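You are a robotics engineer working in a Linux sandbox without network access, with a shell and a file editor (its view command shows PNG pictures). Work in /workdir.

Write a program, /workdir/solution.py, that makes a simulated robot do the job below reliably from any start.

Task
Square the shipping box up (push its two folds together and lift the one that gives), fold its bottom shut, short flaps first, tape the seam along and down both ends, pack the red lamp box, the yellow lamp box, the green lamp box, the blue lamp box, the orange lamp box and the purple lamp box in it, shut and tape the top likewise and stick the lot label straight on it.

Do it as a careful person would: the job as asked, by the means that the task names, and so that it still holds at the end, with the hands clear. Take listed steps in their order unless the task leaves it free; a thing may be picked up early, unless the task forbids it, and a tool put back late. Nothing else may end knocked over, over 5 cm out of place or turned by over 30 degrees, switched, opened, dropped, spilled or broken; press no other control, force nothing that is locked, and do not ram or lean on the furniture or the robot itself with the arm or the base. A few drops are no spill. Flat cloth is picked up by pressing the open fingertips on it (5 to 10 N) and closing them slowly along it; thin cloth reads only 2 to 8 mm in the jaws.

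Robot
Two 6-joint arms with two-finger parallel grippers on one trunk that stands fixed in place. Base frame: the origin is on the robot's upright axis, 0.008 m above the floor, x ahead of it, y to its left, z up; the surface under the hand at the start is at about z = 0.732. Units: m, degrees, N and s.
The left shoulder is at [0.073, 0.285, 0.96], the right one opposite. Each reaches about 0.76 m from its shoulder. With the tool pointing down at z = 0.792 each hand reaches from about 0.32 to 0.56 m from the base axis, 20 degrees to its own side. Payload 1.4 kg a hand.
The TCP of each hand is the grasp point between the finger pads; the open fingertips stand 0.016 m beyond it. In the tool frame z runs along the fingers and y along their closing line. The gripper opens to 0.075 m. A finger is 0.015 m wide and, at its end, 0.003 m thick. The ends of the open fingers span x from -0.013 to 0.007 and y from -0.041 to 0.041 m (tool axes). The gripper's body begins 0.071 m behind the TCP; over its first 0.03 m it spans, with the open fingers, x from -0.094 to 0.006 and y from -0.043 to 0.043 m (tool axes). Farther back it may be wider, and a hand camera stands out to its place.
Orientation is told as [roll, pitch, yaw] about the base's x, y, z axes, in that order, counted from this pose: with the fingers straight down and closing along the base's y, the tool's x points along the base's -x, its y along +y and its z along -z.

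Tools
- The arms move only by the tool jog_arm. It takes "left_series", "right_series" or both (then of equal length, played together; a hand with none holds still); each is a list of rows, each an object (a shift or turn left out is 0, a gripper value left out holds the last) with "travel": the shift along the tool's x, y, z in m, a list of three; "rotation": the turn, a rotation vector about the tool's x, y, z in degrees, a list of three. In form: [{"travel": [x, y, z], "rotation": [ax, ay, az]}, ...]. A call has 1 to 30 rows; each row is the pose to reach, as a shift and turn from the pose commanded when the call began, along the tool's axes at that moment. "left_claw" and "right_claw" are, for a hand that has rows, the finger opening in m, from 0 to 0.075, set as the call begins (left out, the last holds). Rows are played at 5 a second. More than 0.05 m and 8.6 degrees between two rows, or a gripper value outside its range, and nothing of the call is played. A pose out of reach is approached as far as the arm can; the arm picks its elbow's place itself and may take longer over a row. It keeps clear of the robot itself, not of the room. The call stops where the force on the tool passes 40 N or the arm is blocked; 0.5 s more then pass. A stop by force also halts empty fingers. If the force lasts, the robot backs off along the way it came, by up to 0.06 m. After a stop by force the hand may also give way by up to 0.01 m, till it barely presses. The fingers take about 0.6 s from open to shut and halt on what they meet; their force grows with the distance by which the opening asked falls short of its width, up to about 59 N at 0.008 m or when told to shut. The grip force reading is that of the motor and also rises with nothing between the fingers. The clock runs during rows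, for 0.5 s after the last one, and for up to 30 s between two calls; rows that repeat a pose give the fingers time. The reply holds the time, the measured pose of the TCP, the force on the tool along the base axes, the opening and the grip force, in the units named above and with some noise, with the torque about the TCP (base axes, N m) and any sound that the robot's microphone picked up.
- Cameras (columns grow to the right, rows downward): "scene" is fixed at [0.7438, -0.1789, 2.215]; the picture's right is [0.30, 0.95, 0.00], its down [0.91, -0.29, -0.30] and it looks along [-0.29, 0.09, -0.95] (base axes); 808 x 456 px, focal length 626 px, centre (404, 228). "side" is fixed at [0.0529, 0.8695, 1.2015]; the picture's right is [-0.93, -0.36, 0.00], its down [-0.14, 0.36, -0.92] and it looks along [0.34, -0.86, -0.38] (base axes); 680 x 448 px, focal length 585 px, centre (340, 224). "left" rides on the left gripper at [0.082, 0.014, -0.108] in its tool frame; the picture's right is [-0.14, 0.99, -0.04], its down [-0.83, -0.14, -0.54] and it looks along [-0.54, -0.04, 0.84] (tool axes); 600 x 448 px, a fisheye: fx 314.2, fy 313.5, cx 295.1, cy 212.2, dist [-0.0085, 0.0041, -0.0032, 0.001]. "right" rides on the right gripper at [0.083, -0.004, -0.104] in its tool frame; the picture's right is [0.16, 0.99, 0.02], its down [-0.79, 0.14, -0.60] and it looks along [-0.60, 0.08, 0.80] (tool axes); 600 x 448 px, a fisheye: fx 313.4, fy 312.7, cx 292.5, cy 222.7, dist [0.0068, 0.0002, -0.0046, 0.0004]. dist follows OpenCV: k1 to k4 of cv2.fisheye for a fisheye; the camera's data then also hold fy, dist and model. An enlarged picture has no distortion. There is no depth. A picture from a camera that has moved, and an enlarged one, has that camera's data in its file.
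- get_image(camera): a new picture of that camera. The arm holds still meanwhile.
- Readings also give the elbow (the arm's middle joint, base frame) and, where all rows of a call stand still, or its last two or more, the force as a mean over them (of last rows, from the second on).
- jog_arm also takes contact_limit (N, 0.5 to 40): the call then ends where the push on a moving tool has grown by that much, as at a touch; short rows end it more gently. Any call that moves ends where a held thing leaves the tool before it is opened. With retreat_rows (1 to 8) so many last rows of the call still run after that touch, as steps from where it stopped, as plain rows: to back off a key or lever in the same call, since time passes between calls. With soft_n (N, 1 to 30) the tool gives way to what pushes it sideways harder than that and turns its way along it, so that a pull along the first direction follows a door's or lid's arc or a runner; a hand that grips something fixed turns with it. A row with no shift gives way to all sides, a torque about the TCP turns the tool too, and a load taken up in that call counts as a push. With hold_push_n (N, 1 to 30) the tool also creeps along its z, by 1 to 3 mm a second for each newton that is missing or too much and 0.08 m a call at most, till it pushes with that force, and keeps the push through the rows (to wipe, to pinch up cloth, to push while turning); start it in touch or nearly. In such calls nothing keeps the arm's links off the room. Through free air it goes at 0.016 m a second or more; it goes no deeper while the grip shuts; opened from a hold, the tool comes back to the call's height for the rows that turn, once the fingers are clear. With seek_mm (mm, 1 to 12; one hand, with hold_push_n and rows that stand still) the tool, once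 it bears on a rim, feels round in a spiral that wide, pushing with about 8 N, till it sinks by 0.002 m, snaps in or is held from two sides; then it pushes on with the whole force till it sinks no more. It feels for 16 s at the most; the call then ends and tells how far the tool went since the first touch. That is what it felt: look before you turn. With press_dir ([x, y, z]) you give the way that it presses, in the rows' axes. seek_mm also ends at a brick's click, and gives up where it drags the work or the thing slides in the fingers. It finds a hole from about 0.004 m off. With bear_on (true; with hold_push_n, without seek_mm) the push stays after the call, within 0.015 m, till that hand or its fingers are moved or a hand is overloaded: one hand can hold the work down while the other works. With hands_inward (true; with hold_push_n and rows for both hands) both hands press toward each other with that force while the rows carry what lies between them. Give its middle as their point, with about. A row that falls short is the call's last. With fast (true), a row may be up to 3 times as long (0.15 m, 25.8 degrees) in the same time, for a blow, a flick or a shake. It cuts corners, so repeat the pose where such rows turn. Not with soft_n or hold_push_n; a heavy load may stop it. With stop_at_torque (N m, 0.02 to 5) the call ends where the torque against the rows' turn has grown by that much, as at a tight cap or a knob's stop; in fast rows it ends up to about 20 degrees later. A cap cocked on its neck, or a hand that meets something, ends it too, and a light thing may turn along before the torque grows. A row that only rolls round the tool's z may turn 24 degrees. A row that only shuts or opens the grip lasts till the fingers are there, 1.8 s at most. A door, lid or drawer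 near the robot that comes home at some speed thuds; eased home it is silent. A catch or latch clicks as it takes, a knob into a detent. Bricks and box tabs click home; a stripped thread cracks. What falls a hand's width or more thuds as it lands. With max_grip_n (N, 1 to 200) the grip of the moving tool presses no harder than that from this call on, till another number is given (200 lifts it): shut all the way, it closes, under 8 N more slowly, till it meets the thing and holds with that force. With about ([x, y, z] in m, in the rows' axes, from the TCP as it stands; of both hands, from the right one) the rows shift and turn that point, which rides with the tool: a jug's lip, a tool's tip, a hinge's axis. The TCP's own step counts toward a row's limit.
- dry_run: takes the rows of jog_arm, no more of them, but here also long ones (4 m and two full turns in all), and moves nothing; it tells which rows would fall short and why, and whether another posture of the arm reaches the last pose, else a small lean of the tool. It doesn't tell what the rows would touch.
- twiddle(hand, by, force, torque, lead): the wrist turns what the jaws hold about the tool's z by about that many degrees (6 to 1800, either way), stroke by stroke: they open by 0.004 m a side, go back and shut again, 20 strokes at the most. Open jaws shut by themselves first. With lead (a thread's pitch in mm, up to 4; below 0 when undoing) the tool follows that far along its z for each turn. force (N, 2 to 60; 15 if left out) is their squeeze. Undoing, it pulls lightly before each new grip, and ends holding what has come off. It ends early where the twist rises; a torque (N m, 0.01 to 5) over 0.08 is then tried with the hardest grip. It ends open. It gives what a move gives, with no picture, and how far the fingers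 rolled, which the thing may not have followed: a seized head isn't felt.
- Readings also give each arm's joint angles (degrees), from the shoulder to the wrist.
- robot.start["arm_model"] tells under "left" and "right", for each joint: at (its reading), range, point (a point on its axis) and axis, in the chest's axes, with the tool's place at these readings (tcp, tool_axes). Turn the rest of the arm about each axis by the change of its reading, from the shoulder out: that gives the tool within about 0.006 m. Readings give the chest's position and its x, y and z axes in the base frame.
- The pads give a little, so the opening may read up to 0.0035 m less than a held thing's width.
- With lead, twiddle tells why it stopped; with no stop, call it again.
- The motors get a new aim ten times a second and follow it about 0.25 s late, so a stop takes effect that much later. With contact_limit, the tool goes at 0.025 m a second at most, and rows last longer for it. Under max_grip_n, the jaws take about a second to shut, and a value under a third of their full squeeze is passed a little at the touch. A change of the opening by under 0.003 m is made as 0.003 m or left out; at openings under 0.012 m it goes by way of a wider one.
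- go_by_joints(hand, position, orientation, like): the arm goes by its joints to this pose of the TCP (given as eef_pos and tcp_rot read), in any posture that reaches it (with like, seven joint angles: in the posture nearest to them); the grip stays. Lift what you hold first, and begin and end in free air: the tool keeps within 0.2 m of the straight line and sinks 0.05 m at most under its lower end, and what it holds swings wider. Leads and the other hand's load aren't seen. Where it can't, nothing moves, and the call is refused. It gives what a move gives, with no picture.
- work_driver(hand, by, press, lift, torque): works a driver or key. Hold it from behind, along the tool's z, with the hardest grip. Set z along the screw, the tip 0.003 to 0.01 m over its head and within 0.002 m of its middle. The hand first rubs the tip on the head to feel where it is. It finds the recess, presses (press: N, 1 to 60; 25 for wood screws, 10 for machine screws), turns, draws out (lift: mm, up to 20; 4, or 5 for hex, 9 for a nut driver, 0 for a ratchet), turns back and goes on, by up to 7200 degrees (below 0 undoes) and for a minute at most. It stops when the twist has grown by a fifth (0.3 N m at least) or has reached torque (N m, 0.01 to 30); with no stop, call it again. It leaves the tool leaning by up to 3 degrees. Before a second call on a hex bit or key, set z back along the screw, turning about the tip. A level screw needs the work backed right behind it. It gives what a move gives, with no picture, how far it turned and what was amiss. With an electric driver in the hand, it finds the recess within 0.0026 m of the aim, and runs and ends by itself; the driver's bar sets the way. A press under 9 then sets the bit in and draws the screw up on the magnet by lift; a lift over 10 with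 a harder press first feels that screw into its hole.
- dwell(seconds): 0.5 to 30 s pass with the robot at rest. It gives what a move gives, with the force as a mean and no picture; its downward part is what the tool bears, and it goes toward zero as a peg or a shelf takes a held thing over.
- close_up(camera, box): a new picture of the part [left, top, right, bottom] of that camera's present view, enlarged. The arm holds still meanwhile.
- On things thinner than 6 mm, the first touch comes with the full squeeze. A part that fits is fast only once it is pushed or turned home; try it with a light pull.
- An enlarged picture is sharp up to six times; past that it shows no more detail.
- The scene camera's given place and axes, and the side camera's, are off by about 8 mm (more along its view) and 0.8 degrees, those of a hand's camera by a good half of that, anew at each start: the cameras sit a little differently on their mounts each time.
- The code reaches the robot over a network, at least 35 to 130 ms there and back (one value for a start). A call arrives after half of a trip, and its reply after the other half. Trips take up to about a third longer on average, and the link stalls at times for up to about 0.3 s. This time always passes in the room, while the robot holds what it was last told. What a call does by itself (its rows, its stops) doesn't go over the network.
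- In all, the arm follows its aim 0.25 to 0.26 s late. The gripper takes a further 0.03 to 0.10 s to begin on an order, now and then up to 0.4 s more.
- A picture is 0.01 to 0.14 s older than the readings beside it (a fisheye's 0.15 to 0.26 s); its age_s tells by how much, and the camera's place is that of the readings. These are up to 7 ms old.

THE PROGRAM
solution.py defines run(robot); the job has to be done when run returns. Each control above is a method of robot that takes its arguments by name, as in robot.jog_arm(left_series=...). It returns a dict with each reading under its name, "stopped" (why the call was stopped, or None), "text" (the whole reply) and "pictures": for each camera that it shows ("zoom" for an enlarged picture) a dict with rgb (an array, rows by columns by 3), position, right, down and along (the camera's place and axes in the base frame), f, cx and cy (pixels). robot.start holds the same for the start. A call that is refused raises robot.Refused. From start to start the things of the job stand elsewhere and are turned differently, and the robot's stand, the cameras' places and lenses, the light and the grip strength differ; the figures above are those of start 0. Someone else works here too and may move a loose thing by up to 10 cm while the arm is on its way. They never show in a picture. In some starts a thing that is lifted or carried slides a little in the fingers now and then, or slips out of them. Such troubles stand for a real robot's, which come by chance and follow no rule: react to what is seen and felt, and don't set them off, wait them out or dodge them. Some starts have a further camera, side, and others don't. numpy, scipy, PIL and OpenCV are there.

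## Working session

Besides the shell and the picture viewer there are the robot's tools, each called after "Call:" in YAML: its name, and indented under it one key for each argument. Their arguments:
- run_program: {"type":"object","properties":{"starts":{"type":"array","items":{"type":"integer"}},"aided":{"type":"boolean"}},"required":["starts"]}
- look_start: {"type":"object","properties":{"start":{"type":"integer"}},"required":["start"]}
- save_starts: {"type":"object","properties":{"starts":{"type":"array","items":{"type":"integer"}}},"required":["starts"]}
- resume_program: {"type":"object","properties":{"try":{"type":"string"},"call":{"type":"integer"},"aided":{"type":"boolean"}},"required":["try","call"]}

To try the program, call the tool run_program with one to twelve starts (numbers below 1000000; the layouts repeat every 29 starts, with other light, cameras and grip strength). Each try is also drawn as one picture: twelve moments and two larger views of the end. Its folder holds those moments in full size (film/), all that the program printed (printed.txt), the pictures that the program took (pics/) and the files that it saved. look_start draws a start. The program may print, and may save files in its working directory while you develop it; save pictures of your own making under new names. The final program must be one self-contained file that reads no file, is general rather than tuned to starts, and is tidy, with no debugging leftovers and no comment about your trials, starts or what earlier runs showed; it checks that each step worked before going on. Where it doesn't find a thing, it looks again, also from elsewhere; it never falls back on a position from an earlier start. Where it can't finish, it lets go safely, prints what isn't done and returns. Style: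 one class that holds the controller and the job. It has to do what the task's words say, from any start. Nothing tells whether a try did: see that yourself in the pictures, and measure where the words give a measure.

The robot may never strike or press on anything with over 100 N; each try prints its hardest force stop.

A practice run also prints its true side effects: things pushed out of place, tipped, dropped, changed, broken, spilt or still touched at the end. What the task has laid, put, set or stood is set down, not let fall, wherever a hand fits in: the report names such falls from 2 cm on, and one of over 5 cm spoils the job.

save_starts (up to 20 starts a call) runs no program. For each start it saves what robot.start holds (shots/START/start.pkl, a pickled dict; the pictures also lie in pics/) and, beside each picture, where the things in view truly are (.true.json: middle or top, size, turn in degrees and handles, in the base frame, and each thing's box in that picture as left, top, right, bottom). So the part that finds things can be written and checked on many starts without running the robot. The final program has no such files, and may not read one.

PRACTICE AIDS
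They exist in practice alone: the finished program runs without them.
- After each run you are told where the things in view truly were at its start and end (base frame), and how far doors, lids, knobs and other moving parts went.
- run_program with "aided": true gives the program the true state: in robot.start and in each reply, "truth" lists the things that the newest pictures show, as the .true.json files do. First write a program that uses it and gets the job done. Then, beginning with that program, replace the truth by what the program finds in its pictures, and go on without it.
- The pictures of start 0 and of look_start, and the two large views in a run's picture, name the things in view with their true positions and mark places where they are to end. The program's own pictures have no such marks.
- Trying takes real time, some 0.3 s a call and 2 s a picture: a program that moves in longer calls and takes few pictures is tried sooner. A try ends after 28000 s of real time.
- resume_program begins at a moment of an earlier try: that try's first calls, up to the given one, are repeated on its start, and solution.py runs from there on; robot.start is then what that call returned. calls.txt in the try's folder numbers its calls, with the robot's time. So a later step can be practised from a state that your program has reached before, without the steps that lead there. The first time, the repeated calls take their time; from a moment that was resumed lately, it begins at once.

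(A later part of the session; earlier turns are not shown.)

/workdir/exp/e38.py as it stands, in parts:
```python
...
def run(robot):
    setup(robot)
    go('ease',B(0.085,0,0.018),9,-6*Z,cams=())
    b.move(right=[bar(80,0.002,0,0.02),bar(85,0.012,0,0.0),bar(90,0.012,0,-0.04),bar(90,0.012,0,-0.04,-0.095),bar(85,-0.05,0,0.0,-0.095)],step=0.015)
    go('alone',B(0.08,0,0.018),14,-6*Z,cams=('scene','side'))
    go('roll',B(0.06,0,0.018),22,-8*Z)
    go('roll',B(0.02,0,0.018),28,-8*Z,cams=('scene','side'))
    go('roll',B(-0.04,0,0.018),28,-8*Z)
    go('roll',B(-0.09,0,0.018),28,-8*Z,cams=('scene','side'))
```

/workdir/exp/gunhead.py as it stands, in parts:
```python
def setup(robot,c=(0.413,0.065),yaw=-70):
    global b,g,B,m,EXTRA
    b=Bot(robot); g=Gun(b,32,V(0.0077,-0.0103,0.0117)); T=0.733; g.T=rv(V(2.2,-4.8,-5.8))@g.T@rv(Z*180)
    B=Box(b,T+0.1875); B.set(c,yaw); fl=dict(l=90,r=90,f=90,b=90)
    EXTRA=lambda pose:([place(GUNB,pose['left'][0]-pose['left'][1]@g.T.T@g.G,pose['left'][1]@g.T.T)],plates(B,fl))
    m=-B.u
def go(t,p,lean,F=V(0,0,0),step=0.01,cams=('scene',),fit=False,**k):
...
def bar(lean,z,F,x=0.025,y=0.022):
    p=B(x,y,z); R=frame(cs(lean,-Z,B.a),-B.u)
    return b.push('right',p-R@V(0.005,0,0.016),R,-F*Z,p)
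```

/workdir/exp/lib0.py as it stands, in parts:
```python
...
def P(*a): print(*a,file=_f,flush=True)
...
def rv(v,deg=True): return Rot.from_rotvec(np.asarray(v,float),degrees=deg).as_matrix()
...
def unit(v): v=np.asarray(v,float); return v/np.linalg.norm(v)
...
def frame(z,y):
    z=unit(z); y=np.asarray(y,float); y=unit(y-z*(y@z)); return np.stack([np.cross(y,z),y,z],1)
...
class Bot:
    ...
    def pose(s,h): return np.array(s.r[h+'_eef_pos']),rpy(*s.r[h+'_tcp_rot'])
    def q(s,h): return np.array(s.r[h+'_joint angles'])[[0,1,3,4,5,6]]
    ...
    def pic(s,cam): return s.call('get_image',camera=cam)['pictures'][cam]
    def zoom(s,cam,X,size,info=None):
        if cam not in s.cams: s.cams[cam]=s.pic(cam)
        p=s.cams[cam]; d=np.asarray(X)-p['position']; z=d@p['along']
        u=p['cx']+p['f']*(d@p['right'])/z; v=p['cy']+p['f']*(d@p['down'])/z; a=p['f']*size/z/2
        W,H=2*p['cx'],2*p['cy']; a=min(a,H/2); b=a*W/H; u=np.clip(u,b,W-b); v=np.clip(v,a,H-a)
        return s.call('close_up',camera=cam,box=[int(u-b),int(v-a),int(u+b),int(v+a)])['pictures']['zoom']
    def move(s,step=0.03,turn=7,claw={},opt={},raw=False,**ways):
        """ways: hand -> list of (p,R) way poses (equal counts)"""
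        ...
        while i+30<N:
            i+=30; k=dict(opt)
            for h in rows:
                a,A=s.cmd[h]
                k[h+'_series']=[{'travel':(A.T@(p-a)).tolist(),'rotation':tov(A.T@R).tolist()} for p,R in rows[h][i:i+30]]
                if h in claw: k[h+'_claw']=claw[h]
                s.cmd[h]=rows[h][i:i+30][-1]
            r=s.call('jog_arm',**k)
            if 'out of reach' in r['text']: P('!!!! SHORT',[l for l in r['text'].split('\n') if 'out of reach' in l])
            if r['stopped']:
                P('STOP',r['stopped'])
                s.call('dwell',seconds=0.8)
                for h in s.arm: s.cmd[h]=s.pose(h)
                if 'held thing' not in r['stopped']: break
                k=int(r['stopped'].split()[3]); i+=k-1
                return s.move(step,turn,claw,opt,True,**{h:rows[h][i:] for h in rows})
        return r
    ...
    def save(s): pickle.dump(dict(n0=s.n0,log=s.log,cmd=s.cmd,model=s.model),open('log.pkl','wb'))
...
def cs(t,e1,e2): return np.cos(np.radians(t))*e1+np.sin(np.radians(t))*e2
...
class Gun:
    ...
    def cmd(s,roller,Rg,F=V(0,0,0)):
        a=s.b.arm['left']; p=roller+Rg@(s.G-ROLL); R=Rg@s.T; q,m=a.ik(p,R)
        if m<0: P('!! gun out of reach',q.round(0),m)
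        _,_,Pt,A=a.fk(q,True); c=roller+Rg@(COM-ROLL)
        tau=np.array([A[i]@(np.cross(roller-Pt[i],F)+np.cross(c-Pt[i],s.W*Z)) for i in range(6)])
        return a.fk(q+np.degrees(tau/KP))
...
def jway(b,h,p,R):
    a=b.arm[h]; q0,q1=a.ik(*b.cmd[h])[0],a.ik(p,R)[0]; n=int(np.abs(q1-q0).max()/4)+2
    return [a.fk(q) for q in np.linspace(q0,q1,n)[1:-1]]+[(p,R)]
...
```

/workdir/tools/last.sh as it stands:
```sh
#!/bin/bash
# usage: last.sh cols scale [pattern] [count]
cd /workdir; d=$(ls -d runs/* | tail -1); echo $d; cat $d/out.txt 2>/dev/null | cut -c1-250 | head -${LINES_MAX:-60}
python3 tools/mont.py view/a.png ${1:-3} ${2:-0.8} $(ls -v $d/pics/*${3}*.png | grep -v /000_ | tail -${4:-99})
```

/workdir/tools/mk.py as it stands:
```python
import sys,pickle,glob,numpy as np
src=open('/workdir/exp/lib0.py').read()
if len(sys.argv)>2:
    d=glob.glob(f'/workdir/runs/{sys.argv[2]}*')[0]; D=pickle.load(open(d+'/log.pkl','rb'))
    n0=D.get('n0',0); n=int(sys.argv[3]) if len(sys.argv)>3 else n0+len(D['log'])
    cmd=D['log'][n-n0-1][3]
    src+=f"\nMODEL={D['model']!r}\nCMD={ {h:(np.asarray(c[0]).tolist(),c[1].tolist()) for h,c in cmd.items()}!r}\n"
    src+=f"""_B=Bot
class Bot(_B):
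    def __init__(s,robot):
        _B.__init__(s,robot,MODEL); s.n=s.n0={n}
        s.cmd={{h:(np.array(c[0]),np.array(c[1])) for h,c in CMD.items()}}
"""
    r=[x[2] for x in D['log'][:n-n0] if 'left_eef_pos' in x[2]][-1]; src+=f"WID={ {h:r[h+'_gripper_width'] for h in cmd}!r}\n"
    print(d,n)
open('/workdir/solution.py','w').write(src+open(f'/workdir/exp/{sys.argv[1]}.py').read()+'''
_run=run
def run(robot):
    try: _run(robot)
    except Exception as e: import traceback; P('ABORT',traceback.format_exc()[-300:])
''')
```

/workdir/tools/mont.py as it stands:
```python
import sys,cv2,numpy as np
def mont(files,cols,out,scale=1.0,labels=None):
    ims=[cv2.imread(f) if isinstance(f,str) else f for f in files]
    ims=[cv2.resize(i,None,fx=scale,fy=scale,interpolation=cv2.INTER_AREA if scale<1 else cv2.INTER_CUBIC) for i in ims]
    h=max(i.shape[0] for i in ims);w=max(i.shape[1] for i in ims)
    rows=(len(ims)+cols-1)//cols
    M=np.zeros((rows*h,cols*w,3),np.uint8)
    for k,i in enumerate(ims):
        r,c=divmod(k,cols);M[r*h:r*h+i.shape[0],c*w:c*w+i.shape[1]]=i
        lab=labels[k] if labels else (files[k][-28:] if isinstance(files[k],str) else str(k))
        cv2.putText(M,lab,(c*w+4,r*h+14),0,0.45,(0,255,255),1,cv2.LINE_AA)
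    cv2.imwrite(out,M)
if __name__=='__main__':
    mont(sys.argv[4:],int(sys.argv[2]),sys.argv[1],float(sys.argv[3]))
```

View /workdir/view/a.png

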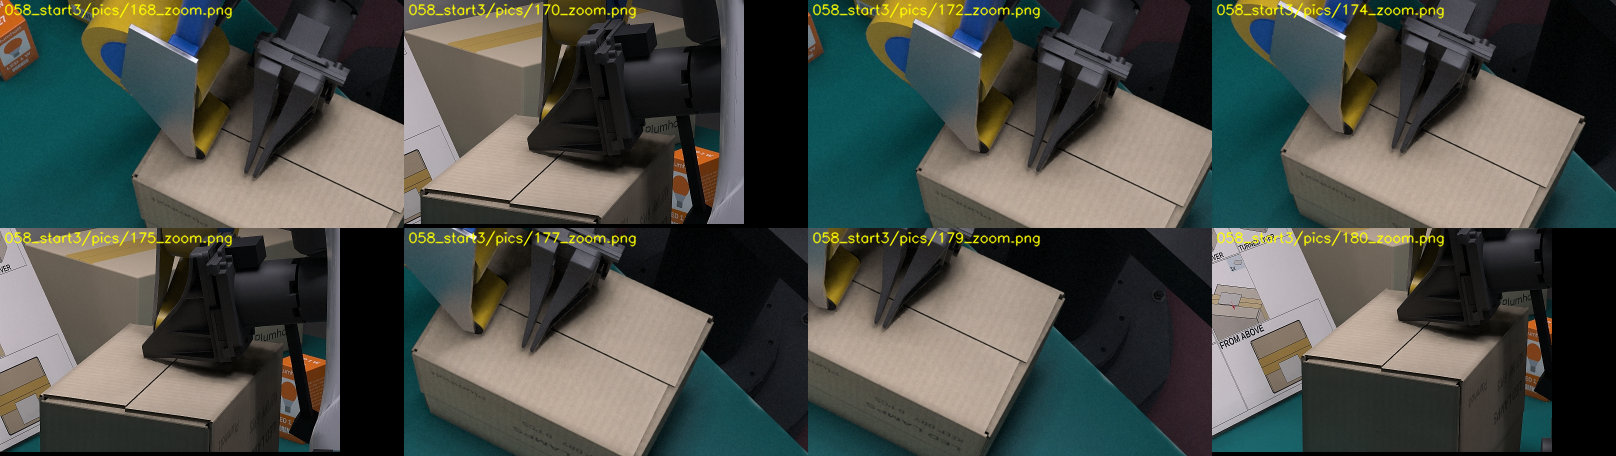

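```bash
cd /workdir && sed -i "s/if 'out of reach' in l\])$/if 'out of reach' in l]); s.save(); raise SystemError('short')/" exp/lib0.py; sed -i "s/go('ease',B(0.085,0,0.018),9,-6\*Z,cams=())/go('ease',B(0.085,0,0.045),14)/; s/go('alone',B(0.08,0,0.018),14/go('alone',B(0.08,0,0.018),18/" exp/e38.py; python3 tools/mk.py e38 057 128 && python3 tools/dry.py 3 2>&1 | cut -c1-120| head -3
```

```text
/workdir/runs/057_start3 128
1 arms 15 lamps 115 margin 4 43 box -17 -22 [ 51.  28.  43.  71. 138.  59.] [ 53.  29. 132. -28. 121.   7.]
3 arms 44 lamps 118 margin 17 7 box 57 -38 [ 51.  28.  43.  71. 138.  59.] [ 70.  30. 149. -81. 140.   6.]
4 arms 88 lamps 178 margin 19 7 box -11 46 [ 50.  17.  71.  58. 133.  58.] [ 70.  30. 149. -81. 140.   6.]
```

Call:
resume_program:
  try: "057_start3"
  call: 128
  aided: true

```text
start 3: the program ran to its end; ended at 236 s after 8 calls; force stops 0; side effects: sc gun is still touched; small carton front bottom is still touched; picture: runs/059_start3/film.png
truly, at the start (base frame, m): shipping box middle [0.472, 0.069, 0.735], turned -88.0 degrees; red lamp box middle [0.316, -0.224, 0.777], turned 42.0 degrees; shipping box inside top [0.423, 0.068, 0.811], turned -88.0 degrees; yellow lamp box middle [0.383, -0.257, 0.777], turned -160.0 degrees; green lamp box middle [0.384, -0.418, 0.777], turned -133.0 degrees; blue lamp box middle [0.371, -0.509, 0.777], turned 38.0 degrees; orange lamp box middle [0.493, -0.281, 0.777], turned 177.0 degrees; purple lamp box middle [0.378, -0.332, 0.777], turned -2.0 degrees; lot label middle [0.499, 0.501, 0.808], turned -67.0 degrees; shipping box front bottom flap middle [0.379, 0.066, 0.735], turned to 0.0 degrees (shut 90.0, open 0.0); shipping box back bottom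 flap middle [0.383, -0.083, 0.744], turned to 0.0 degrees (shut 90.0, open 0.0); shipping box left bottom flap middle [0.382, 0.102, 0.741], turned to 0.0 degrees (shut 90.0, open 0.0); shipping box back wall middle [0.477, -0.081, 0.744], turned to 178.0 degrees (shut 90.0, open 0.0); shipping box left wall middle [0.471, 0.104, 0.741], turned to 2.0 degrees (shut 90.0, open 0.0); shipping box back top flap middle [0.57, -0.078, 0.744], turned to 0.0 degrees (shut 90.0, open 0.0); shipping box left top flap middle [0.561, 0.107, 0.741], turned to 0.0 degrees (shut 90.0, open 0.0)
truly, at the end (base frame, m): shipping box middle [0.311, 0.028, 0.864], turned -68.0 degrees; red lamp box middle [0.316, -0.224, 0.777], turned 42.0 degrees; shipping box inside top [0.382, 0.057, 0.914], turned -68.0 degrees; yellow lamp box middle [0.383, -0.257, 0.777], turned -160.0 degrees; green lamp box middle [0.384, -0.418, 0.777], turned -133.0 degrees; blue lamp box middle [0.371, -0.509, 0.777], turned 38.0 degrees; orange lamp box middle [0.493, -0.281, 0.777], turned 177.0 degrees; purple lamp box middle [0.378, -0.332, 0.777], turned -2.0 degrees; lot label middle [0.499, 0.501, 0.808], turned -67.0 degrees; shipping box front bottom flap middle [0.346, 0.043, 0.92], turned to 90.3 degrees (shut 90.0, open 0.0); blue tape gun middle [0.439, -0.009, 1.084], turned -64.0 degrees; shipping box left bottom flap middle [0.354, 0.122, 0.916], turned to 90.0 degrees (shut 90.0, open 0.0); shipping box back bottom flap middle [0.42, 0.066, 0.92], turned to 90.3 degrees (shut 90.0, open 0.0); shipping box left wall middle [0.341, 0.158, 0.864], turned to 87.6 degrees (shut 90.0, open 0.0); shipping box right bottom flap middle [0.412, -0.013, 0.916], turned to 90.0 degrees (shut 90.0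, open 0.0); shipping box back wall middle [0.455, 0.081, 0.864], turned to 92.4 degrees (shut 90.0, open 0.0)
truly, parts that move: shipping box front bottom flap turns from 90 (shut) to 0 (open) degrees: 0 at the start, 0 to 90.3 on the way, 90.3 at the end; shipping box back bottom flap turns from 90 (shut) to 0 (open) degrees: 0 at the start, 0 to 90.3 on the way, 90.3 at the end; shipping box left bottom flap turns from 90 (shut) to 0 (open) degrees: 0 at the start, 0 to 90 on the way, 90 at the end; shipping box back wall turns from 90 (shut) to 0 (open) degrees: 178 at the start, 92.4 to 178 on the way, 92.4 at the end; shipping box left wall turns from 90 (shut) to 0 (open) degrees: 2 at the start, 2 to 87.6 on the way, 87.6 at the end; shipping box back top flap turns from 90 (shut) to 0 (open) degrees: 0 at the start, 0 to 0 on the way, 0 at the end; shipping box left top flap turns from 90 (shut) to 0 (open) degrees: 0 at the start, 0 to 0 on the way, 0 at the end; shipping box right bottom flap turns from 90 (shut) to 0 (open) degrees: 90 at the start, 90 to 90 on the way, 90 at the end
```

```bash
cd /workdir && tools/last.sh 4 0.5 zoom 9 | cut -c1-170
```

```text
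runs/059_start3
131 ease roller [ 0.0814 -0.0022  0.0398] true [0.0819 0.0007 0.0377] [1.  0.7 1.5] F [-1.8 -0.4 -5.3] []
  [131] [0.342, 0.039, 0.864] -70.0 90 th [92.4, 87.6] bb=90.3 fb=90.3 lb=90.0 rb=90.0
136 alone roller [ 0.0748 -0.0029  0.0202] true [0.0763 0.0033 0.0192] [ 2.1  0.5 -0.7] F [ 4.1 -0.2  5.6] []
  [136] [0.311, 0.028, 0.864] -68.0 90 th [87.6, 92.4] bb=90.3 fb=90.3 lb=90.0 rb=90.0
ABORT 'scene','side'))
    ~~^^^^^^^^^^^^^^^^^^^^^^^^^^^^^^^^^^^^^^^^^^^^^^^^^^^^^^^
  File "solution.py", line 285, in go
    if np.linalg.norm(V(*t['top'])[:2]-B.c[:2])>0.025: raise SystemError('moved')
                                                       ^^^^^^^^^^^^^^^^^^^^^^^^^^
SystemError: moved
```

View /workdir/view/a.png

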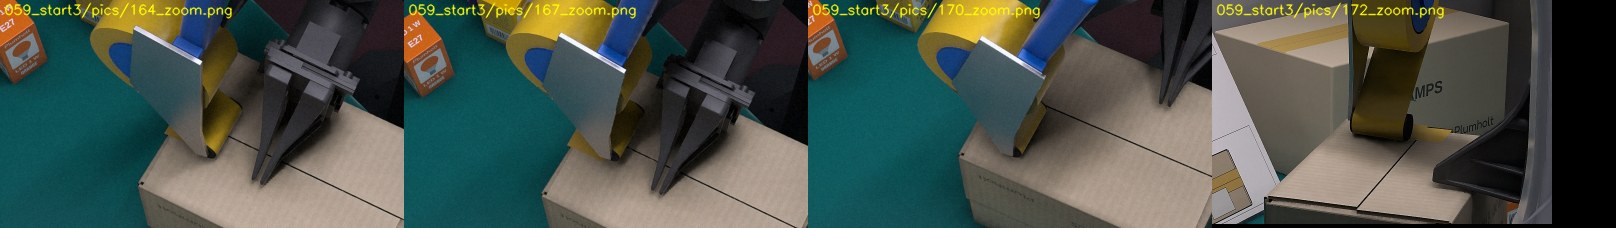

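```bash
cd /workdir; cat exp/gunhead.py - > exp/e39.py <<'E'
def run(robot):
    setup(robot)
    go('ease',B(0.085,0,0.06),14,cams=())
    b.move(right=[bar(80,0.002,0,0.02),bar(80,0.025,0,0.0),bar(85,0.03,0,-0.04),bar(85,0.03,0,-0.04,-0.105),bar(80,-0.04,0,0.0,-0.105)],step=0.015)
    go('alone',B(0.08,0,0.018),18,-6*Z,cams=('scene','side'))
    go('roll',B(0.06,0,0.018),22,-8*Z)
    go('roll',B(0.02,0,0.018),28,-8*Z,cams=('scene','side'))
    go('roll',B(-0.04,0,0.018),28,-8*Z)
    go('roll',B(-0.09,0,0.018),28,-8*Z,cams=('scene','side'))
E
python3 tools/mk.py e39 057 128 && python3 tools/dry.py 3 2>&1 | cut -c1-50| paste - - | head
```

```text
/workdir/runs/057_start3 128
1 arms 15 lamps 115 margin 3 43 box -17 -22 [ 51. 	2 arms 51 lamps 118 margin 7 28 box 71 -38 [ 51.  
3 arms 135 lamps 186 margin 7 25 box 71 53 [ 51.  	4 arms 71 lamps 186 margin 13 25 box -11 53 [ 50. 
7 arms 58 lamps 186 margin 32 25 box -24 53 [ 47. 	9 arms 53 lamps 186 margin 38 25 box -31 53 [ 42. 
12 arms 56 lamps 186 margin 46 25 box -31 53 [ 35.	14 arms 86 lamps 186 margin 45 25 box -31 53 [ 26.
```

Call:
resume_program:
  try: "057_start3"
  call: 128
  aided: true

```text
start 3: the program ran to its end; ended at 234 s after 2 calls; force stops 0; side effects: sc gun is still touched; picture: runs/060_start3/film.png
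truly, at the start (base frame, m): shipping box middle [0.472, 0.069, 0.735], turned -88.0 degrees; red lamp box middle [0.316, -0.224, 0.777], turned 42.0 degrees; shipping box inside top [0.423, 0.068, 0.811], turned -88.0 degrees; yellow lamp box middle [0.383, -0.257, 0.777], turned -160.0 degrees; green lamp box middle [0.384, -0.418, 0.777], turned -133.0 degrees; blue lamp box middle [0.371, -0.509, 0.777], turned 38.0 degrees; orange lamp box middle [0.493, -0.281, 0.777], turned 177.0 degrees; purple lamp box middle [0.378, -0.332, 0.777], turned -2.0 degrees; lot label middle [0.499, 0.501, 0.808], turned -67.0 degrees; shipping box front bottom flap middle [0.379, 0.066, 0.735], turned to 0.0 degrees (shut 90.0, open 0.0); shipping box back bottom flap middle [0.383, -0.083, 0.744], turned to 0.0 degrees (shut 90.0, open 0.0); shipping box left bottom flap middle [0.382, 0.102, 0.741], turned to 0.0 degrees (shut 90.0, open 0.0); shipping box back wall middle [0.477, -0.081, 0.744], turned to 178.0 degrees (shut 90.0, open 0.0); shipping box left wall middle [0.471, 0.104, 0.741], turned to 2.0 degrees (shut 90.0, open 0.0); shipping box back top flap middle [0.57, -0.078, 0.744], turned to 0.0 degrees (shut 90.0, open 0.0); shipping box left top flap middle [0.561, 0.107, 0.741], turned to 0.0 degrees (shut 90.0, open 0.0)
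truly, at the end (base frame, m): shipping box middle [0.337, 0.037, 0.864], turned -70.0 degrees; red lamp box middle [0.316, -0.224, 0.777], turned 42.0 degrees; shipping box inside top [0.409, 0.064, 0.914], turned -70.0 degrees; yellow lamp box middle [0.383, -0.257, 0.777], turned -160.0 degrees; green lamp box middle [0.384, -0.418, 0.777], turned -133.0 degrees; blue lamp box middle [0.371, -0.509, 0.777], turned 38.0 degrees; orange lamp box middle [0.493, -0.281, 0.777], turned 177.0 degrees; purple lamp box middle [0.378, -0.332, 0.777], turned -2.0 degrees; lot label middle [0.499, 0.501, 0.808], turned -67.0 degrees; blue tape gun middle [0.446, -0.025, 1.114], turned -64.0 degrees; shipping box front bottom flap middle [0.373, 0.051, 0.92], turned to 90.3 degrees (shut 90.0, open 0.0); shipping box left bottom flap middle [0.384, 0.13, 0.916], turned to 90.0 degrees (shut 90.0, open 0.0); shipping box left wall middle [0.372, 0.166, 0.864], turned to 87.6 degrees (shut 90.0, open 0.0); shipping box back bottom flap middle [0.448, 0.071, 0.92], turned to 90.3 degrees (shut 90.0, open 0.0); shipping box right bottom flap middle [0.437, -0.008, 0.916], turned to 90.0 degrees (shut 90.0, open 0.0); shipping box front top flap middle [0.339, 0.038, 0.771], turned to 2.1 degrees (shut 90.0, open 0.0)
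truly, parts that move: shipping box front bottom flap turns from 90 (shut) to 0 (open) degrees: 0 at the start, 0 to 90.3 on the way, 90.3 at the end; shipping box back bottom flap turns from 90 (shut) to 0 (open) degrees: 0 at the start, 0 to 90.3 on the way, 90.3 at the end; shipping box left bottom flap turns from 90 (shut) to 0 (open) degrees: 0 at the start, 0 to 90 on the way, 90 at the end; shipping box back wall turns from 90 (shut) to 0 (open) degrees: 178 at the start, 92.4 to 178 on the way, 92.4 at the end; shipping box left wall turns from 90 (shut) to 0 (open) degrees: 2 at the start, 2 to 87.6 on the way, 87.6 at the end; shipping box back top flap turns from 90 (shut) to 0 (open) degrees: 0 at the start, 0 to 0 on the way, 0 at the end; shipping box left top flap turns from 90 (shut) to 0 (open) degrees: 0 at the start, 0 to 0 on the way, 0 at the end; shipping box right bottom flap turns from 90 (shut) to 0 (open) degrees: 90 at the start, 90 to 90 on the way, 90 at the end
```

```bash
cd /workdir && tools/last.sh 4 0.5 zoom 8 | cut -c1-170
```

```text
runs/060_start3
129 ease roller [ 0.0829 -0.0027  0.0534] true [0.0807 0.0019 0.0502] [0.9 1.4 1.9] F [7.1 1.7 1.4] []
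!!!! SHORT ["right hand out of reach, approached as far as the arm can: row 28 (row 28: the arm would meet the robot's body; short by 0.012 m and 1.0 degrees)"]
ABORT reach' in r['text']: P('!!!! SHORT',[l for l in r['text'].split('\n') if 'out of reach' in l]); s.save(); raise SystemError('short')
                                                                                                                         ^^^^^^^^^^^^^^^^^^^^^^^^^^
SystemError: short
```

View /workdir/view/a.png

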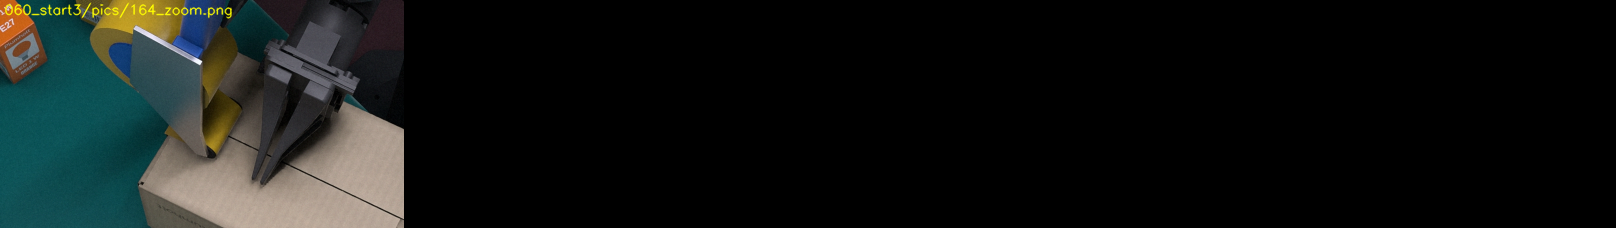

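```bash
cd /workdir && cat exp/gunhead.py - > exp/e39.py <<'E'
def run(robot):
    setup(robot,(0.409,0.064)); b.cmd['right']=b.pose('right'); P(b.pose('right')[0],b.q('right'))
    go('alone',B(0.08,0,0.018),18,-6*Z,cams=('scene','side'))
    go('roll',B(0.06,0,0.018),22,-8*Z)
    go('roll',B(0.02,0,0.018),28,-8*Z,cams=('scene','side'))
    go('roll',B(-0.04,0,0.018),28,-8*Z)
    go('roll',B(-0.09,0,0.018),28,-8*Z,cams=('scene','side'))
E
python3 tools/mk.py e39 060 130 && python3 tools/dry.py 3 2>&1 | cut -c1-50| paste - - | head
```

```text
/workdir/runs/060_start3 130
1 arms 53 lamps 208 margin 13 29 box -11 56 [ 50. 	4 arms 36 lamps 208 margin 31 29 box -24 56 [ 48. 
6 arms 30 lamps 208 margin 38 29 box -31 56 [ 43. 	9 arms 34 lamps 208 margin 46 29 box -31 56 [ 36. 
11 arms 68 lamps 208 margin 45 29 box -31 56 [ 27.	
```

Call:
resume_program:
  try: "060_start3"
  call: 130
  aided: true

```text
start 3: the program ran to its end; ended at 244 s after 15 calls; force stops 0; side effects: sc gun is still touched; picture: runs/061_start3/film.png
truly, at the start (base frame, m): shipping box middle [0.472, 0.069, 0.735], turned -88.0 degrees; red lamp box middle [0.316, -0.224, 0.777], turned 42.0 degrees; shipping box inside top [0.423, 0.068, 0.811], turned -88.0 degrees; yellow lamp box middle [0.383, -0.257, 0.777], turned -160.0 degrees; green lamp box middle [0.384, -0.418, 0.777], turned -133.0 degrees; blue lamp box middle [0.371, -0.509, 0.777], turned 38.0 degrees; orange lamp box middle [0.493, -0.281, 0.777], turned 177.0 degrees; purple lamp box middle [0.378, -0.332, 0.777], turned -2.0 degrees; lot label middle [0.499, 0.501, 0.808], turned -67.0 degrees; shipping box front bottom flap middle [0.379, 0.066, 0.735], turned to 0.0 degrees (shut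 90.0, open 0.0); shipping box back bottom flap middle [0.383, -0.083, 0.744], turned to 0.0 degrees (shut 90.0, open 0.0); shipping box left bottom flap middle [0.382, 0.102, 0.741], turned to 0.0 degrees (shut 90.0, open 0.0); shipping box back wall middle [0.477, -0.081, 0.744], turned to 178.0 degrees (shut 90.0, open 0.0); shipping box left wall middle [0.471, 0.104, 0.741], turned to 2.0 degrees (shut 90.0, open 0.0); shipping box back top flap middle [0.57, -0.078, 0.744], turned to 0.0 degrees (shut 90.0, open 0.0); shipping box left top flap middle [0.561, 0.107, 0.741], turned to 0.0 degrees (shut 90.0, open 0.0)
truly, at the end (base frame, m): shipping box middle [0.337, 0.038, 0.864], turned -70.0 degrees; red lamp box middle [0.316, -0.224, 0.777], turned 42.0 degrees; shipping box inside top [0.409, 0.064, 0.914], turned -70.0 degrees; yellow lamp box middle [0.383, -0.257, 0.777], turned -160.0 degrees; green lamp box middle [0.384, -0.418, 0.777], turned -133.0 degrees; blue lamp box middle [0.371, -0.509, 0.777], turned 38.0 degrees; orange lamp box middle [0.493, -0.281, 0.777], turned 177.0 degrees; purple lamp box middle [0.378, -0.332, 0.777], turned -2.0 degrees; lot label middle [0.499, 0.501, 0.808], turned -67.0 degrees; blue tape gun middle [0.375, 0.172, 1.083], turned -65.0 degrees; shipping box front bottom flap middle [0.373, 0.051, 0.92], turned to 90.3 degrees (shut 90.0, open 0.0); shipping box left bottom flap middle [0.384, 0.13, 0.916], turned to 90.0 degrees (shut 90.0, open 0.0); shipping box left wall middle [0.372, 0.166, 0.864], turned to 87.6 degrees (shut 90.0, open 0.0); shipping box back bottom flap middle [0.448, 0.071, 0.92], turned to 90.3 degrees (shut 90.0, open 0.0); shipping box right bottom flap middle [0.437, -0.008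, 0.916], turned to 90.0 degrees (shut 90.0, open 0.0); shipping box front top flap middle [0.339, 0.038, 0.771], turned to 2.1 degrees (shut 90.0, open 0.0)
truly, parts that move: shipping box front bottom flap turns from 90 (shut) to 0 (open) degrees: 0 at the start, 0 to 90.3 on the way, 90.3 at the end; shipping box back bottom flap turns from 90 (shut) to 0 (open) degrees: 0 at the start, 0 to 90.3 on the way, 90.3 at the end; shipping box left bottom flap turns from 90 (shut) to 0 (open) degrees: 0 at the start, 0 to 90 on the way, 90 at the end; shipping box back wall turns from 90 (shut) to 0 (open) degrees: 178 at the start, 92.4 to 178 on the way, 92.4 at the end; shipping box left wall turns from 90 (shut) to 0 (open) degrees: 2 at the start, 2 to 87.6 on the way, 87.6 at the end; shipping box back top flap turns from 90 (shut) to 0 (open) degrees: 0 at the start, 0 to 0 on the way, 0 at the end; shipping box left top flap turns from 90 (shut) to 0 (open) degrees: 0 at the start, 0 to 0 on the way, 0 at the end; shipping box right bottom flap turns from 90 (shut) to 0 (open) degrees: 90 at the start, 90 to 90 on the way, 90 at the end
```

```bash
cd /workdir && tools/last.sh 4 0.5 zoom 8 | cut -c1-170
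```

```text
runs/061_start3
[0.2893 0.057  0.9465] [ 75.5  13.3 141.7 -54.7 144.9   8.3]
135 alone roller [ 0.0763 -0.0022  0.0202] true [0.0779 0.0039 0.0194] [ 2.  -0.  -1.2] F [2.9 0.1 6.6] ['heard: rip']
  [135] [0.337, 0.037, 0.864] -70.0 90 th [87.6] bb=90.3 fb=90.3 ft=2.1 lb=90.0 rb=90.0
137 roll roller [ 0.0668 -0.0022  0.0191] true [0.0697 0.0026 0.0196] [ 1.1 -1.5  1.4] F [3.6 1.8 5.5] []
  [137] [0.337, 0.037, 0.864] -70.0 90 th [87.6] bb=90.3 fb=90.3 ft=2.1 lb=90.0 rb=90.0
140 roll roller [ 0.0222 -0.0018  0.0165] true [0.0253 0.0052 0.0199] [ 1.9 -0.7 -0.2] F [2.  1.1 4.8] ['heard: rip']
  [140] [0.337, 0.038, 0.864] -70.0 90 th [87.6] bb=90.3 fb=90.3 ft=2.1 lb=90.0 rb=90.0
142 roll roller [-0.0391 -0.0015  0.0153] true [-0.0364  0.0083  0.0203] [ 2.  -0.6  0.4] F [ 3.  -1.1  6.4] ['heard: rip, rip']
  [142] [0.337, 0.038, 0.864] -70.0 90 th [87.6] bb=90.3 fb=90.3 ft=2.1 lb=90.0 rb=90.0
145 roll roller [-0.0905 -0.0023  0.0141] true [-0.0892  0.0123  0.0205] [ 3.  -0.2 -0.7] F [2.1 0.6 4.7] ['heard: rip']
  [145] [0.337, 0.038, 0.864] -70.0 90 th [87.6] bb=90.3 fb=90.3 ft=2.1 lb=90.0 rb=90.0
```

View /workdir/view/a.png

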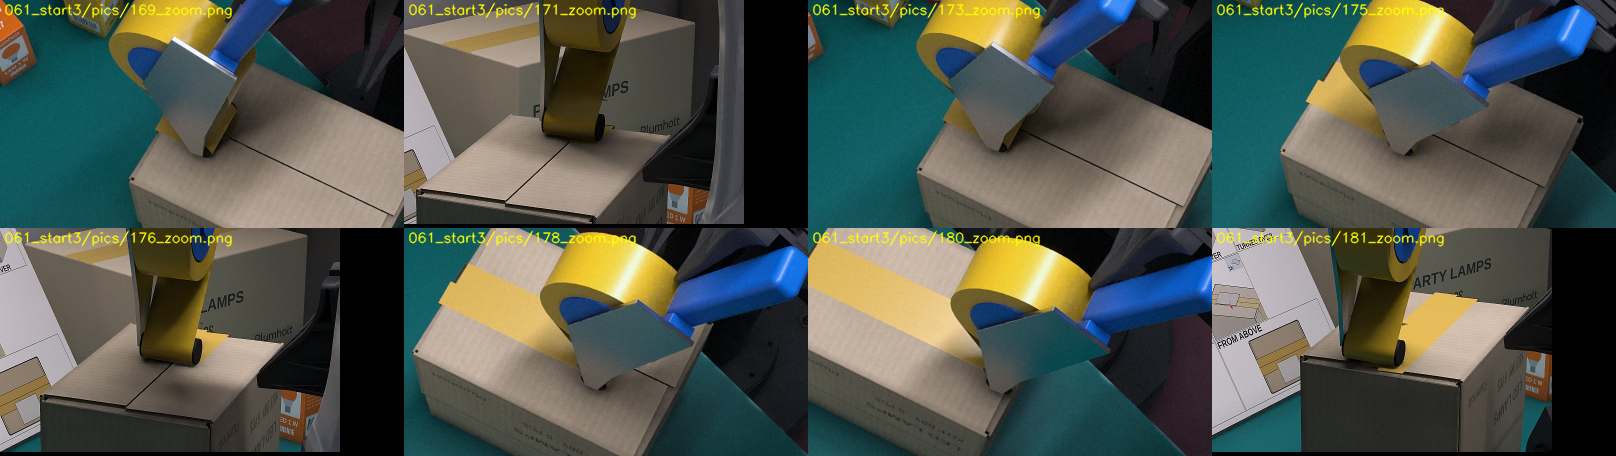

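```bash
cd /workdir; cat exp/gunhead.py - > exp/e40.py <<'E'
def run(robot):
    setup(robot,(0.409,0.064)); S=('side',)
    go('fit',B(-0.09,0,0.018),30,-6*Z,cams=S,fit=True)
    b.move(right=[bar(70,0.04,0,0.02,-0.08),bar(60,0.03,0,0.01,0),bar(60,0.002,0,0.01,0),bar(60,0.002,14,0.01,0)],step=0.015)
    go('roll',B(-0.108,0,0.018),45,-4*Z,cams=S)
    go('edge',B(-0.124,0,0.012),52,-2*Z-2*m,cams=S)
    go('wall',B(-0.131,0,-0.005),55,-3*m,cams=S)
    go('wall',B(-0.131,0,-0.03),55,-3.5*m,cams=S)
    go('wall',B(-0.131,0,-0.055),55,-3.5*m,cams=S)
    go('tilt',B(-0.135,0,-0.055),45,-1*m,cams=S)
    go('tilt',B(-0.14,0,-0.055),35,cams=S)
    go('tilt',B(-0.145,0,-0.06),25,cams=S)
    go('off',B(-0.18,0,-0.06),25,cams=())
    go('off',B(-0.18,0.06,0.03),25,cams=S)
    b.move(right=[bar(60,0.002,0,0.01,0),bar(60,0.06,0,0.01,0)])
    R=frame(cs(25,-Z,-B.u+0.6*B.a),-B.a); b.move(right=jway(b,'right',B(0.19,-0.03,0.05),rv(Z*0)@frame(unit(-B.u*0.8+B.a*0.5-Z*1.3),np.cross(Z,-B.u*0.8+B.a*0.5)))); b.pic('right'); b.zoom('side',B(-0.11,0,-0.03),0.2); b.save()
E
python3 tools/mk.py e40 061 145 && python3 tools/dry.py 3 2>&1 | cut -c1-50| paste - - | head
```

```text
/workdir/runs/061_start3 145
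1 arms 76 lamps 220 margin 47 33 box -15 76 [ 25. 	3 arms 17 lamps 155 margin 49 34 box -15 -25 [ 25.
4 arms 64 lamps 155 margin 38 58 box -14 -19 [ -0.	6 arms 89 lamps 155 margin 30 58 box 5 -19 [-18. -
8 arms 86 lamps 155 margin 24 58 box 15 -19 [-25. 	10 arms 86 lamps 155 margin 18 58 box -8 -19 [-25.
12 arms 88 lamps 155 margin 13 58 box -21 -19 [-25	14 arms 95 lamps 155 margin 16 58 box -18 -19 [-11
16 arms 100 lamps 155 margin 24 58 box -8 -19 [  4	18 arms 89 lamps 155 margin 32 58 box -5 -19 [ 17.
20 arms 95 lamps 155 margin 35 58 box 0 -19 [  6. 	21 arms 118 lamps 155 margin 37 58 box 30 -19 [ -1
23 arms 115 lamps 163 margin 55 58 box 70 -19 [ -1	24 arms 116 lamps 168 margin 55 33 box 70 62 [ -1.
```

```bash
cd /workdir && sed -i "s/go('fit',B(-0.09,0,0.018),30,/go('fit',B(-0.09,0,0.018),42,/" exp/e40.py; python3 tools/mk.py e40 061 145 && python3 tools/dry.py 3 2>&1 | cut -c1-50| paste - - | head -1
```

```text
/workdir/runs/061_start3 145
1 arms 76 lamps 220 margin 40 33 box -18 76 [ 11. 	3 arms 42 lamps 155 margin 40 34 box -18 -25 [ 11.
```

Call:
resume_program:
  try: "061_start3"
  call: 145
  aided: true

```text
start 3: the program ran to its end; ended at 270 s after 27 calls; force stops 0; side effects: sc gun is still touched; picture: runs/062_start3/film.png
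truly, at the start (base frame, m): shipping box middle [0.472, 0.069, 0.735], turned -88.0 degrees; red lamp box middle [0.316, -0.224, 0.777], turned 42.0 degrees; shipping box inside top [0.423, 0.068, 0.811], turned -88.0 degrees; yellow lamp box middle [0.383, -0.257, 0.777], turned -160.0 degrees; green lamp box middle [0.384, -0.418, 0.777], turned -133.0 degrees; blue lamp box middle [0.371, -0.509, 0.777], turned 38.0 degrees; orange lamp box middle [0.493, -0.281, 0.777], turned 177.0 degrees; purple lamp box middle [0.378, -0.332, 0.777], turned -2.0 degrees; lot label middle [0.499, 0.501, 0.808], turned -67.0 degrees; shipping box front bottom flap middle [0.379, 0.066, 0.735], turned to 0.0 degrees (shut 90.0, open 0.0); shipping box back bottom flap middle [0.383, -0.083, 0.744], turned to 0.0 degrees (shut 90.0, open 0.0); shipping box left bottom flap middle [0.382, 0.102, 0.741], turned to 0.0 degrees (shut 90.0, open 0.0); shipping box back wall middle [0.477, -0.081, 0.744], turned to 178.0 degrees (shut 90.0, open 0.0); shipping box left wall middle [0.471, 0.104, 0.741], turned to 2.0 degrees (shut 90.0, open 0.0); shipping box back top flap middle [0.57, -0.078, 0.744], turned to 0.0 degrees (shut 90.0, open 0.0); shipping box left top flap middle [0.561, 0.107, 0.741], turned to 0.0 degrees (shut 90.0, open 0.0)
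truly, at the end (base frame, m): shipping box middle [0.341, 0.038, 0.864], turned -70.0 degrees; red lamp box middle [0.316, -0.224, 0.777], turned 42.0 degrees; shipping box inside top [0.413, 0.065, 0.914], turned -70.0 degrees; yellow lamp box middle [0.383, -0.257, 0.777], turned -160.0 degrees; green lamp box middle [0.384, -0.418, 0.777], turned -133.0 degrees; blue lamp box middle [0.371, -0.509, 0.777], turned 38.0 degrees; orange lamp box middle [0.493, -0.281, 0.777], turned 177.0 degrees; purple lamp box middle [0.378, -0.332, 0.777], turned -2.0 degrees; lot label middle [0.499, 0.501, 0.808], turned -67.0 degrees; blue tape gun middle [0.402, 0.28, 1.087], turned -69.0 degrees; shipping box right bottom flap middle [0.441, -0.007, 0.916], turned to 90.0 degrees (shut 90.0, open 0.0); shipping box right wall middle [0.453, -0.043, 0.864], turned to 87.6 degrees (shut 90.0, open 0.0); shipping box front bottom flap middle [0.377, 0.052, 0.92], turned to 90.3 degrees (shut 90.0, open 0.0); shipping box back bottom flap middle [0.451, 0.073, 0.92], turned to 90.3 degrees (shut 90.0, open 0.0); shipping box right top flap middle [0.452, -0.043, 0.774], turned to -0.0 degrees (shut 90.0, open 0.0); shipping box back wall middle [0.487, 0.086, 0.864], turned to 92.4 degrees (shut 90.0, open 0.0)
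truly, parts that move: shipping box front bottom flap turns from 90 (shut) to 0 (open) degrees: 0 at the start, 0 to 90.3 on the way, 90.3 at the end; shipping box back bottom flap turns from 90 (shut) to 0 (open) degrees: 0 at the start, 0 to 90.3 on the way, 90.3 at the end; shipping box left bottom flap turns from 90 (shut) to 0 (open) degrees: 0 at the start, 0 to 90 on the way, 90 at the end; shipping box back wall turns from 90 (shut) to 0 (open) degrees: 178 at the start, 92.4 to 178 on the way, 92.4 at the end; shipping box left wall turns from 90 (shut) to 0 (open) degrees: 2 at the start, 2 to 87.6 on the way, 87.6 at the end; shipping box back top flap turns from 90 (shut) to 0 (open) degrees: 0 at the start, 0 to 0 on the way, 0 at the end; shipping box left top flap turns from 90 (shut) to 0 (open) degrees: 0 at the start, 0 to 0 on the way, 0 at the end; shipping box right bottom flap turns from 90 (shut) to 0 (open) degrees: 90 at the start, 90 to 90 on the way, 90 at the end
```

```bash
cd /workdir && tools/last.sh 4 0.5 zoom 8 | cut -c1-150; d=$(ls -d runs/* | tail -1); python3 tools/mont.py view/a.png 4 0.56 $(ls $d/pics/*zoom.png | tail -11) $(ls $d/pics/*right.png | tail -1)
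```

```text
runs/062_start3
148 fit roller [-0.0928 -0.0021  0.0142] true [-0.0985  0.0126  0.0204] [3.  1.9 0.4] F [1.9 0.3 3.4] []
  [148] [0.337, 0.038, 0.864] -70.0 90 th [87.6] bb=90.3 fb=90.3 ft=2.1 lb=90.0 rb=90.0
151 roll roller [-0.1255 -0.0115 -0.0052] true [-0.1289 -0.0132 -0.0118] [-4.   4.1  0.5] F [ 0.9 -1.3 -3.8] []
  [151] [0.34, 0.038, 0.864] -70.0 90 th [92.4, 87.6] bb=90.3 fb=90.3 lb=90.0 rb=90.0
153 edge roller [-0.1215 -0.0139  0.0026] true [-0.1261 -0.0136 -0.0042] [-3.1  1.7 -1.1] F [ 1.1  0.8 -3. ] []
  [153] [0.34, 0.038, 0.864] -70.0 90 th [92.4, 87.6] bb=90.3 fb=90.3 lb=90.0 rb=90.0
155 wall roller [-0.1187 -0.0112  0.0033] true [-0.1229 -0.0109 -0.0047] [ 0.1  0.2 -3.4] F [ 0.8  0.  -2.7] []
  [155] [0.34, 0.038, 0.864] -70.0 90 th [92.4, 87.6] bb=90.3 fb=90.3 lb=90.0 rb=90.0
157 wall roller [-0.119  -0.0116 -0.0207] true [-0.123  -0.0108 -0.0291] [ 0.   0.3 -3. ] F [-0.6  0.6 -6.5] []
  [157] [0.34, 0.038, 0.864] -70.0 90 th [92.4, 87.6] bb=90.3 fb=90.3 lb=90.0 rb=90.0
159 wall roller [-0.1179 -0.0117 -0.0438] true [-0.1216 -0.011  -0.051 ] [ 0.1 -0.4 -3.4] F [-2.   0.5 -2.6] []
  [159] [0.34, 0.038, 0.864] -70.0 90 th [92.4, 87.6] bb=90.3 fb=90.3 lb=90.0 rb=90.0
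161 tilt roller [-0.1307 -0.0043 -0.0532] true [-0.1354 -0.001  -0.0581] [ 0.   0.3 -1. ] F [-1.4 -0.6 -5.3] []
  [161] [0.34, 0.038, 0.864] -70.0 90 th [92.4, 87.6] bb=90.3 fb=90.3 lb=90.0 rb=90.0
163 tilt roller [-0.1434 -0.0022 -0.0592] true [-0.1482  0.0027 -0.0644] [-0.   1.   0.2] F [-3.2 -0.6 -7. ] []
  [163] [0.34, 0.038, 0.864] -70.0 90 th [92.4, 87.6] bb=90.3 fb=90.3 lb=90.0 rb=90.0
165 tilt roller [-0.1504 -0.0036 -0.0652] true [-0.155  -0.0014 -0.07  ] [-1.   0.8  1.3] F [-2.7 -0.1 -6.3] []
  [165] [0.34, 0.038, 0.864] -70.0 90 th [92.4, 87.6] bb=90.3 fb=90.3 lb=90.0 rb=90.0
166 off roller [-0.1845 -0.0002 -0.0623] true [-0.1903  0.0056 -0.0659] [0.  0.7 0.9] F [-0.5  0.2 -5.5] ['heard: snap']
168 off roller [-0.1825  0.0584  0.0272] true [-0.1918  0.0637  0.0229] [-0.2  1.   1.7] F [-0.  -0.3 -5.3] []
  [168] [0.34, 0.038, 0.864] -70.0 90 th [92.4, 87.6] bb=90.3 fb=90.3 lb=90.0 rb=90.0
```

View /workdir/view/a.png

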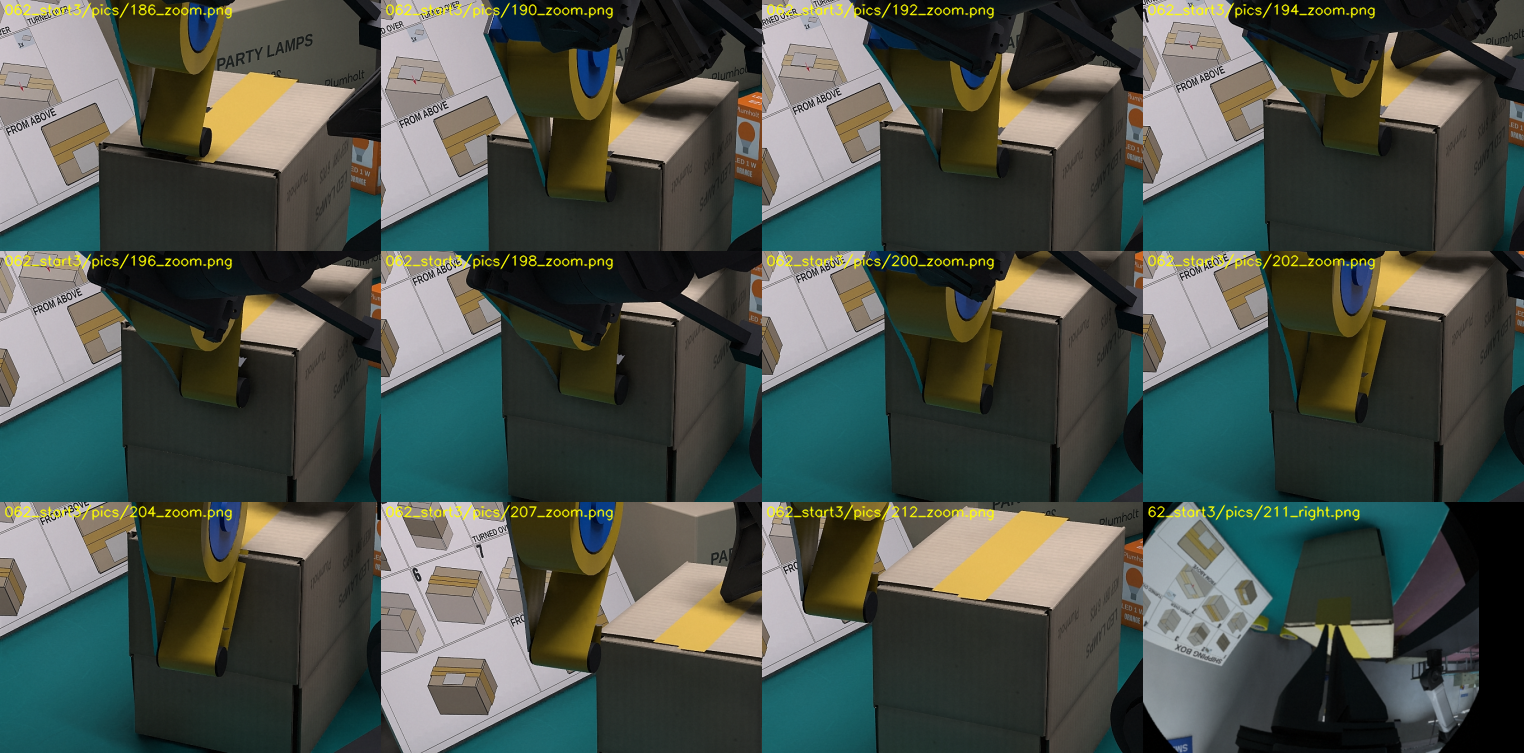

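```bash
cd /workdir && python3 - <<'E'
import cv2,numpy as np
d='runs/062_start3/pics/'
a=cv2.resize(cv2.imread(d+'212_zoom.png')[0:250,230:630],None,fx=2,fy=2,interpolation=cv2.INTER_CUBIC)
b=cv2.resize(cv2.imread(d+'211_right.png')[140:265,240:440],None,fx=4,fy=4,interpolation=cv2.INTER_CUBIC)
c=cv2.resize(cv2.imread(d+'198_zoom.png')[40:290,200:600],None,fx=2,fy=2,interpolation=cv2.INTER_CUBIC)
e=cv2.resize(cv2.imread(d+'202_zoom.png')[60:310,200:600],None,fx=2,fy=2,interpolation=cv2.INTER_CUBIC)
cv2.imwrite('view/a.png',(255*(np.vstack([np.hstack([a,b]),np.hstack([c,e])])/255.)**0.7).astype(np.uint8))
E
```

```text
(no output)
```

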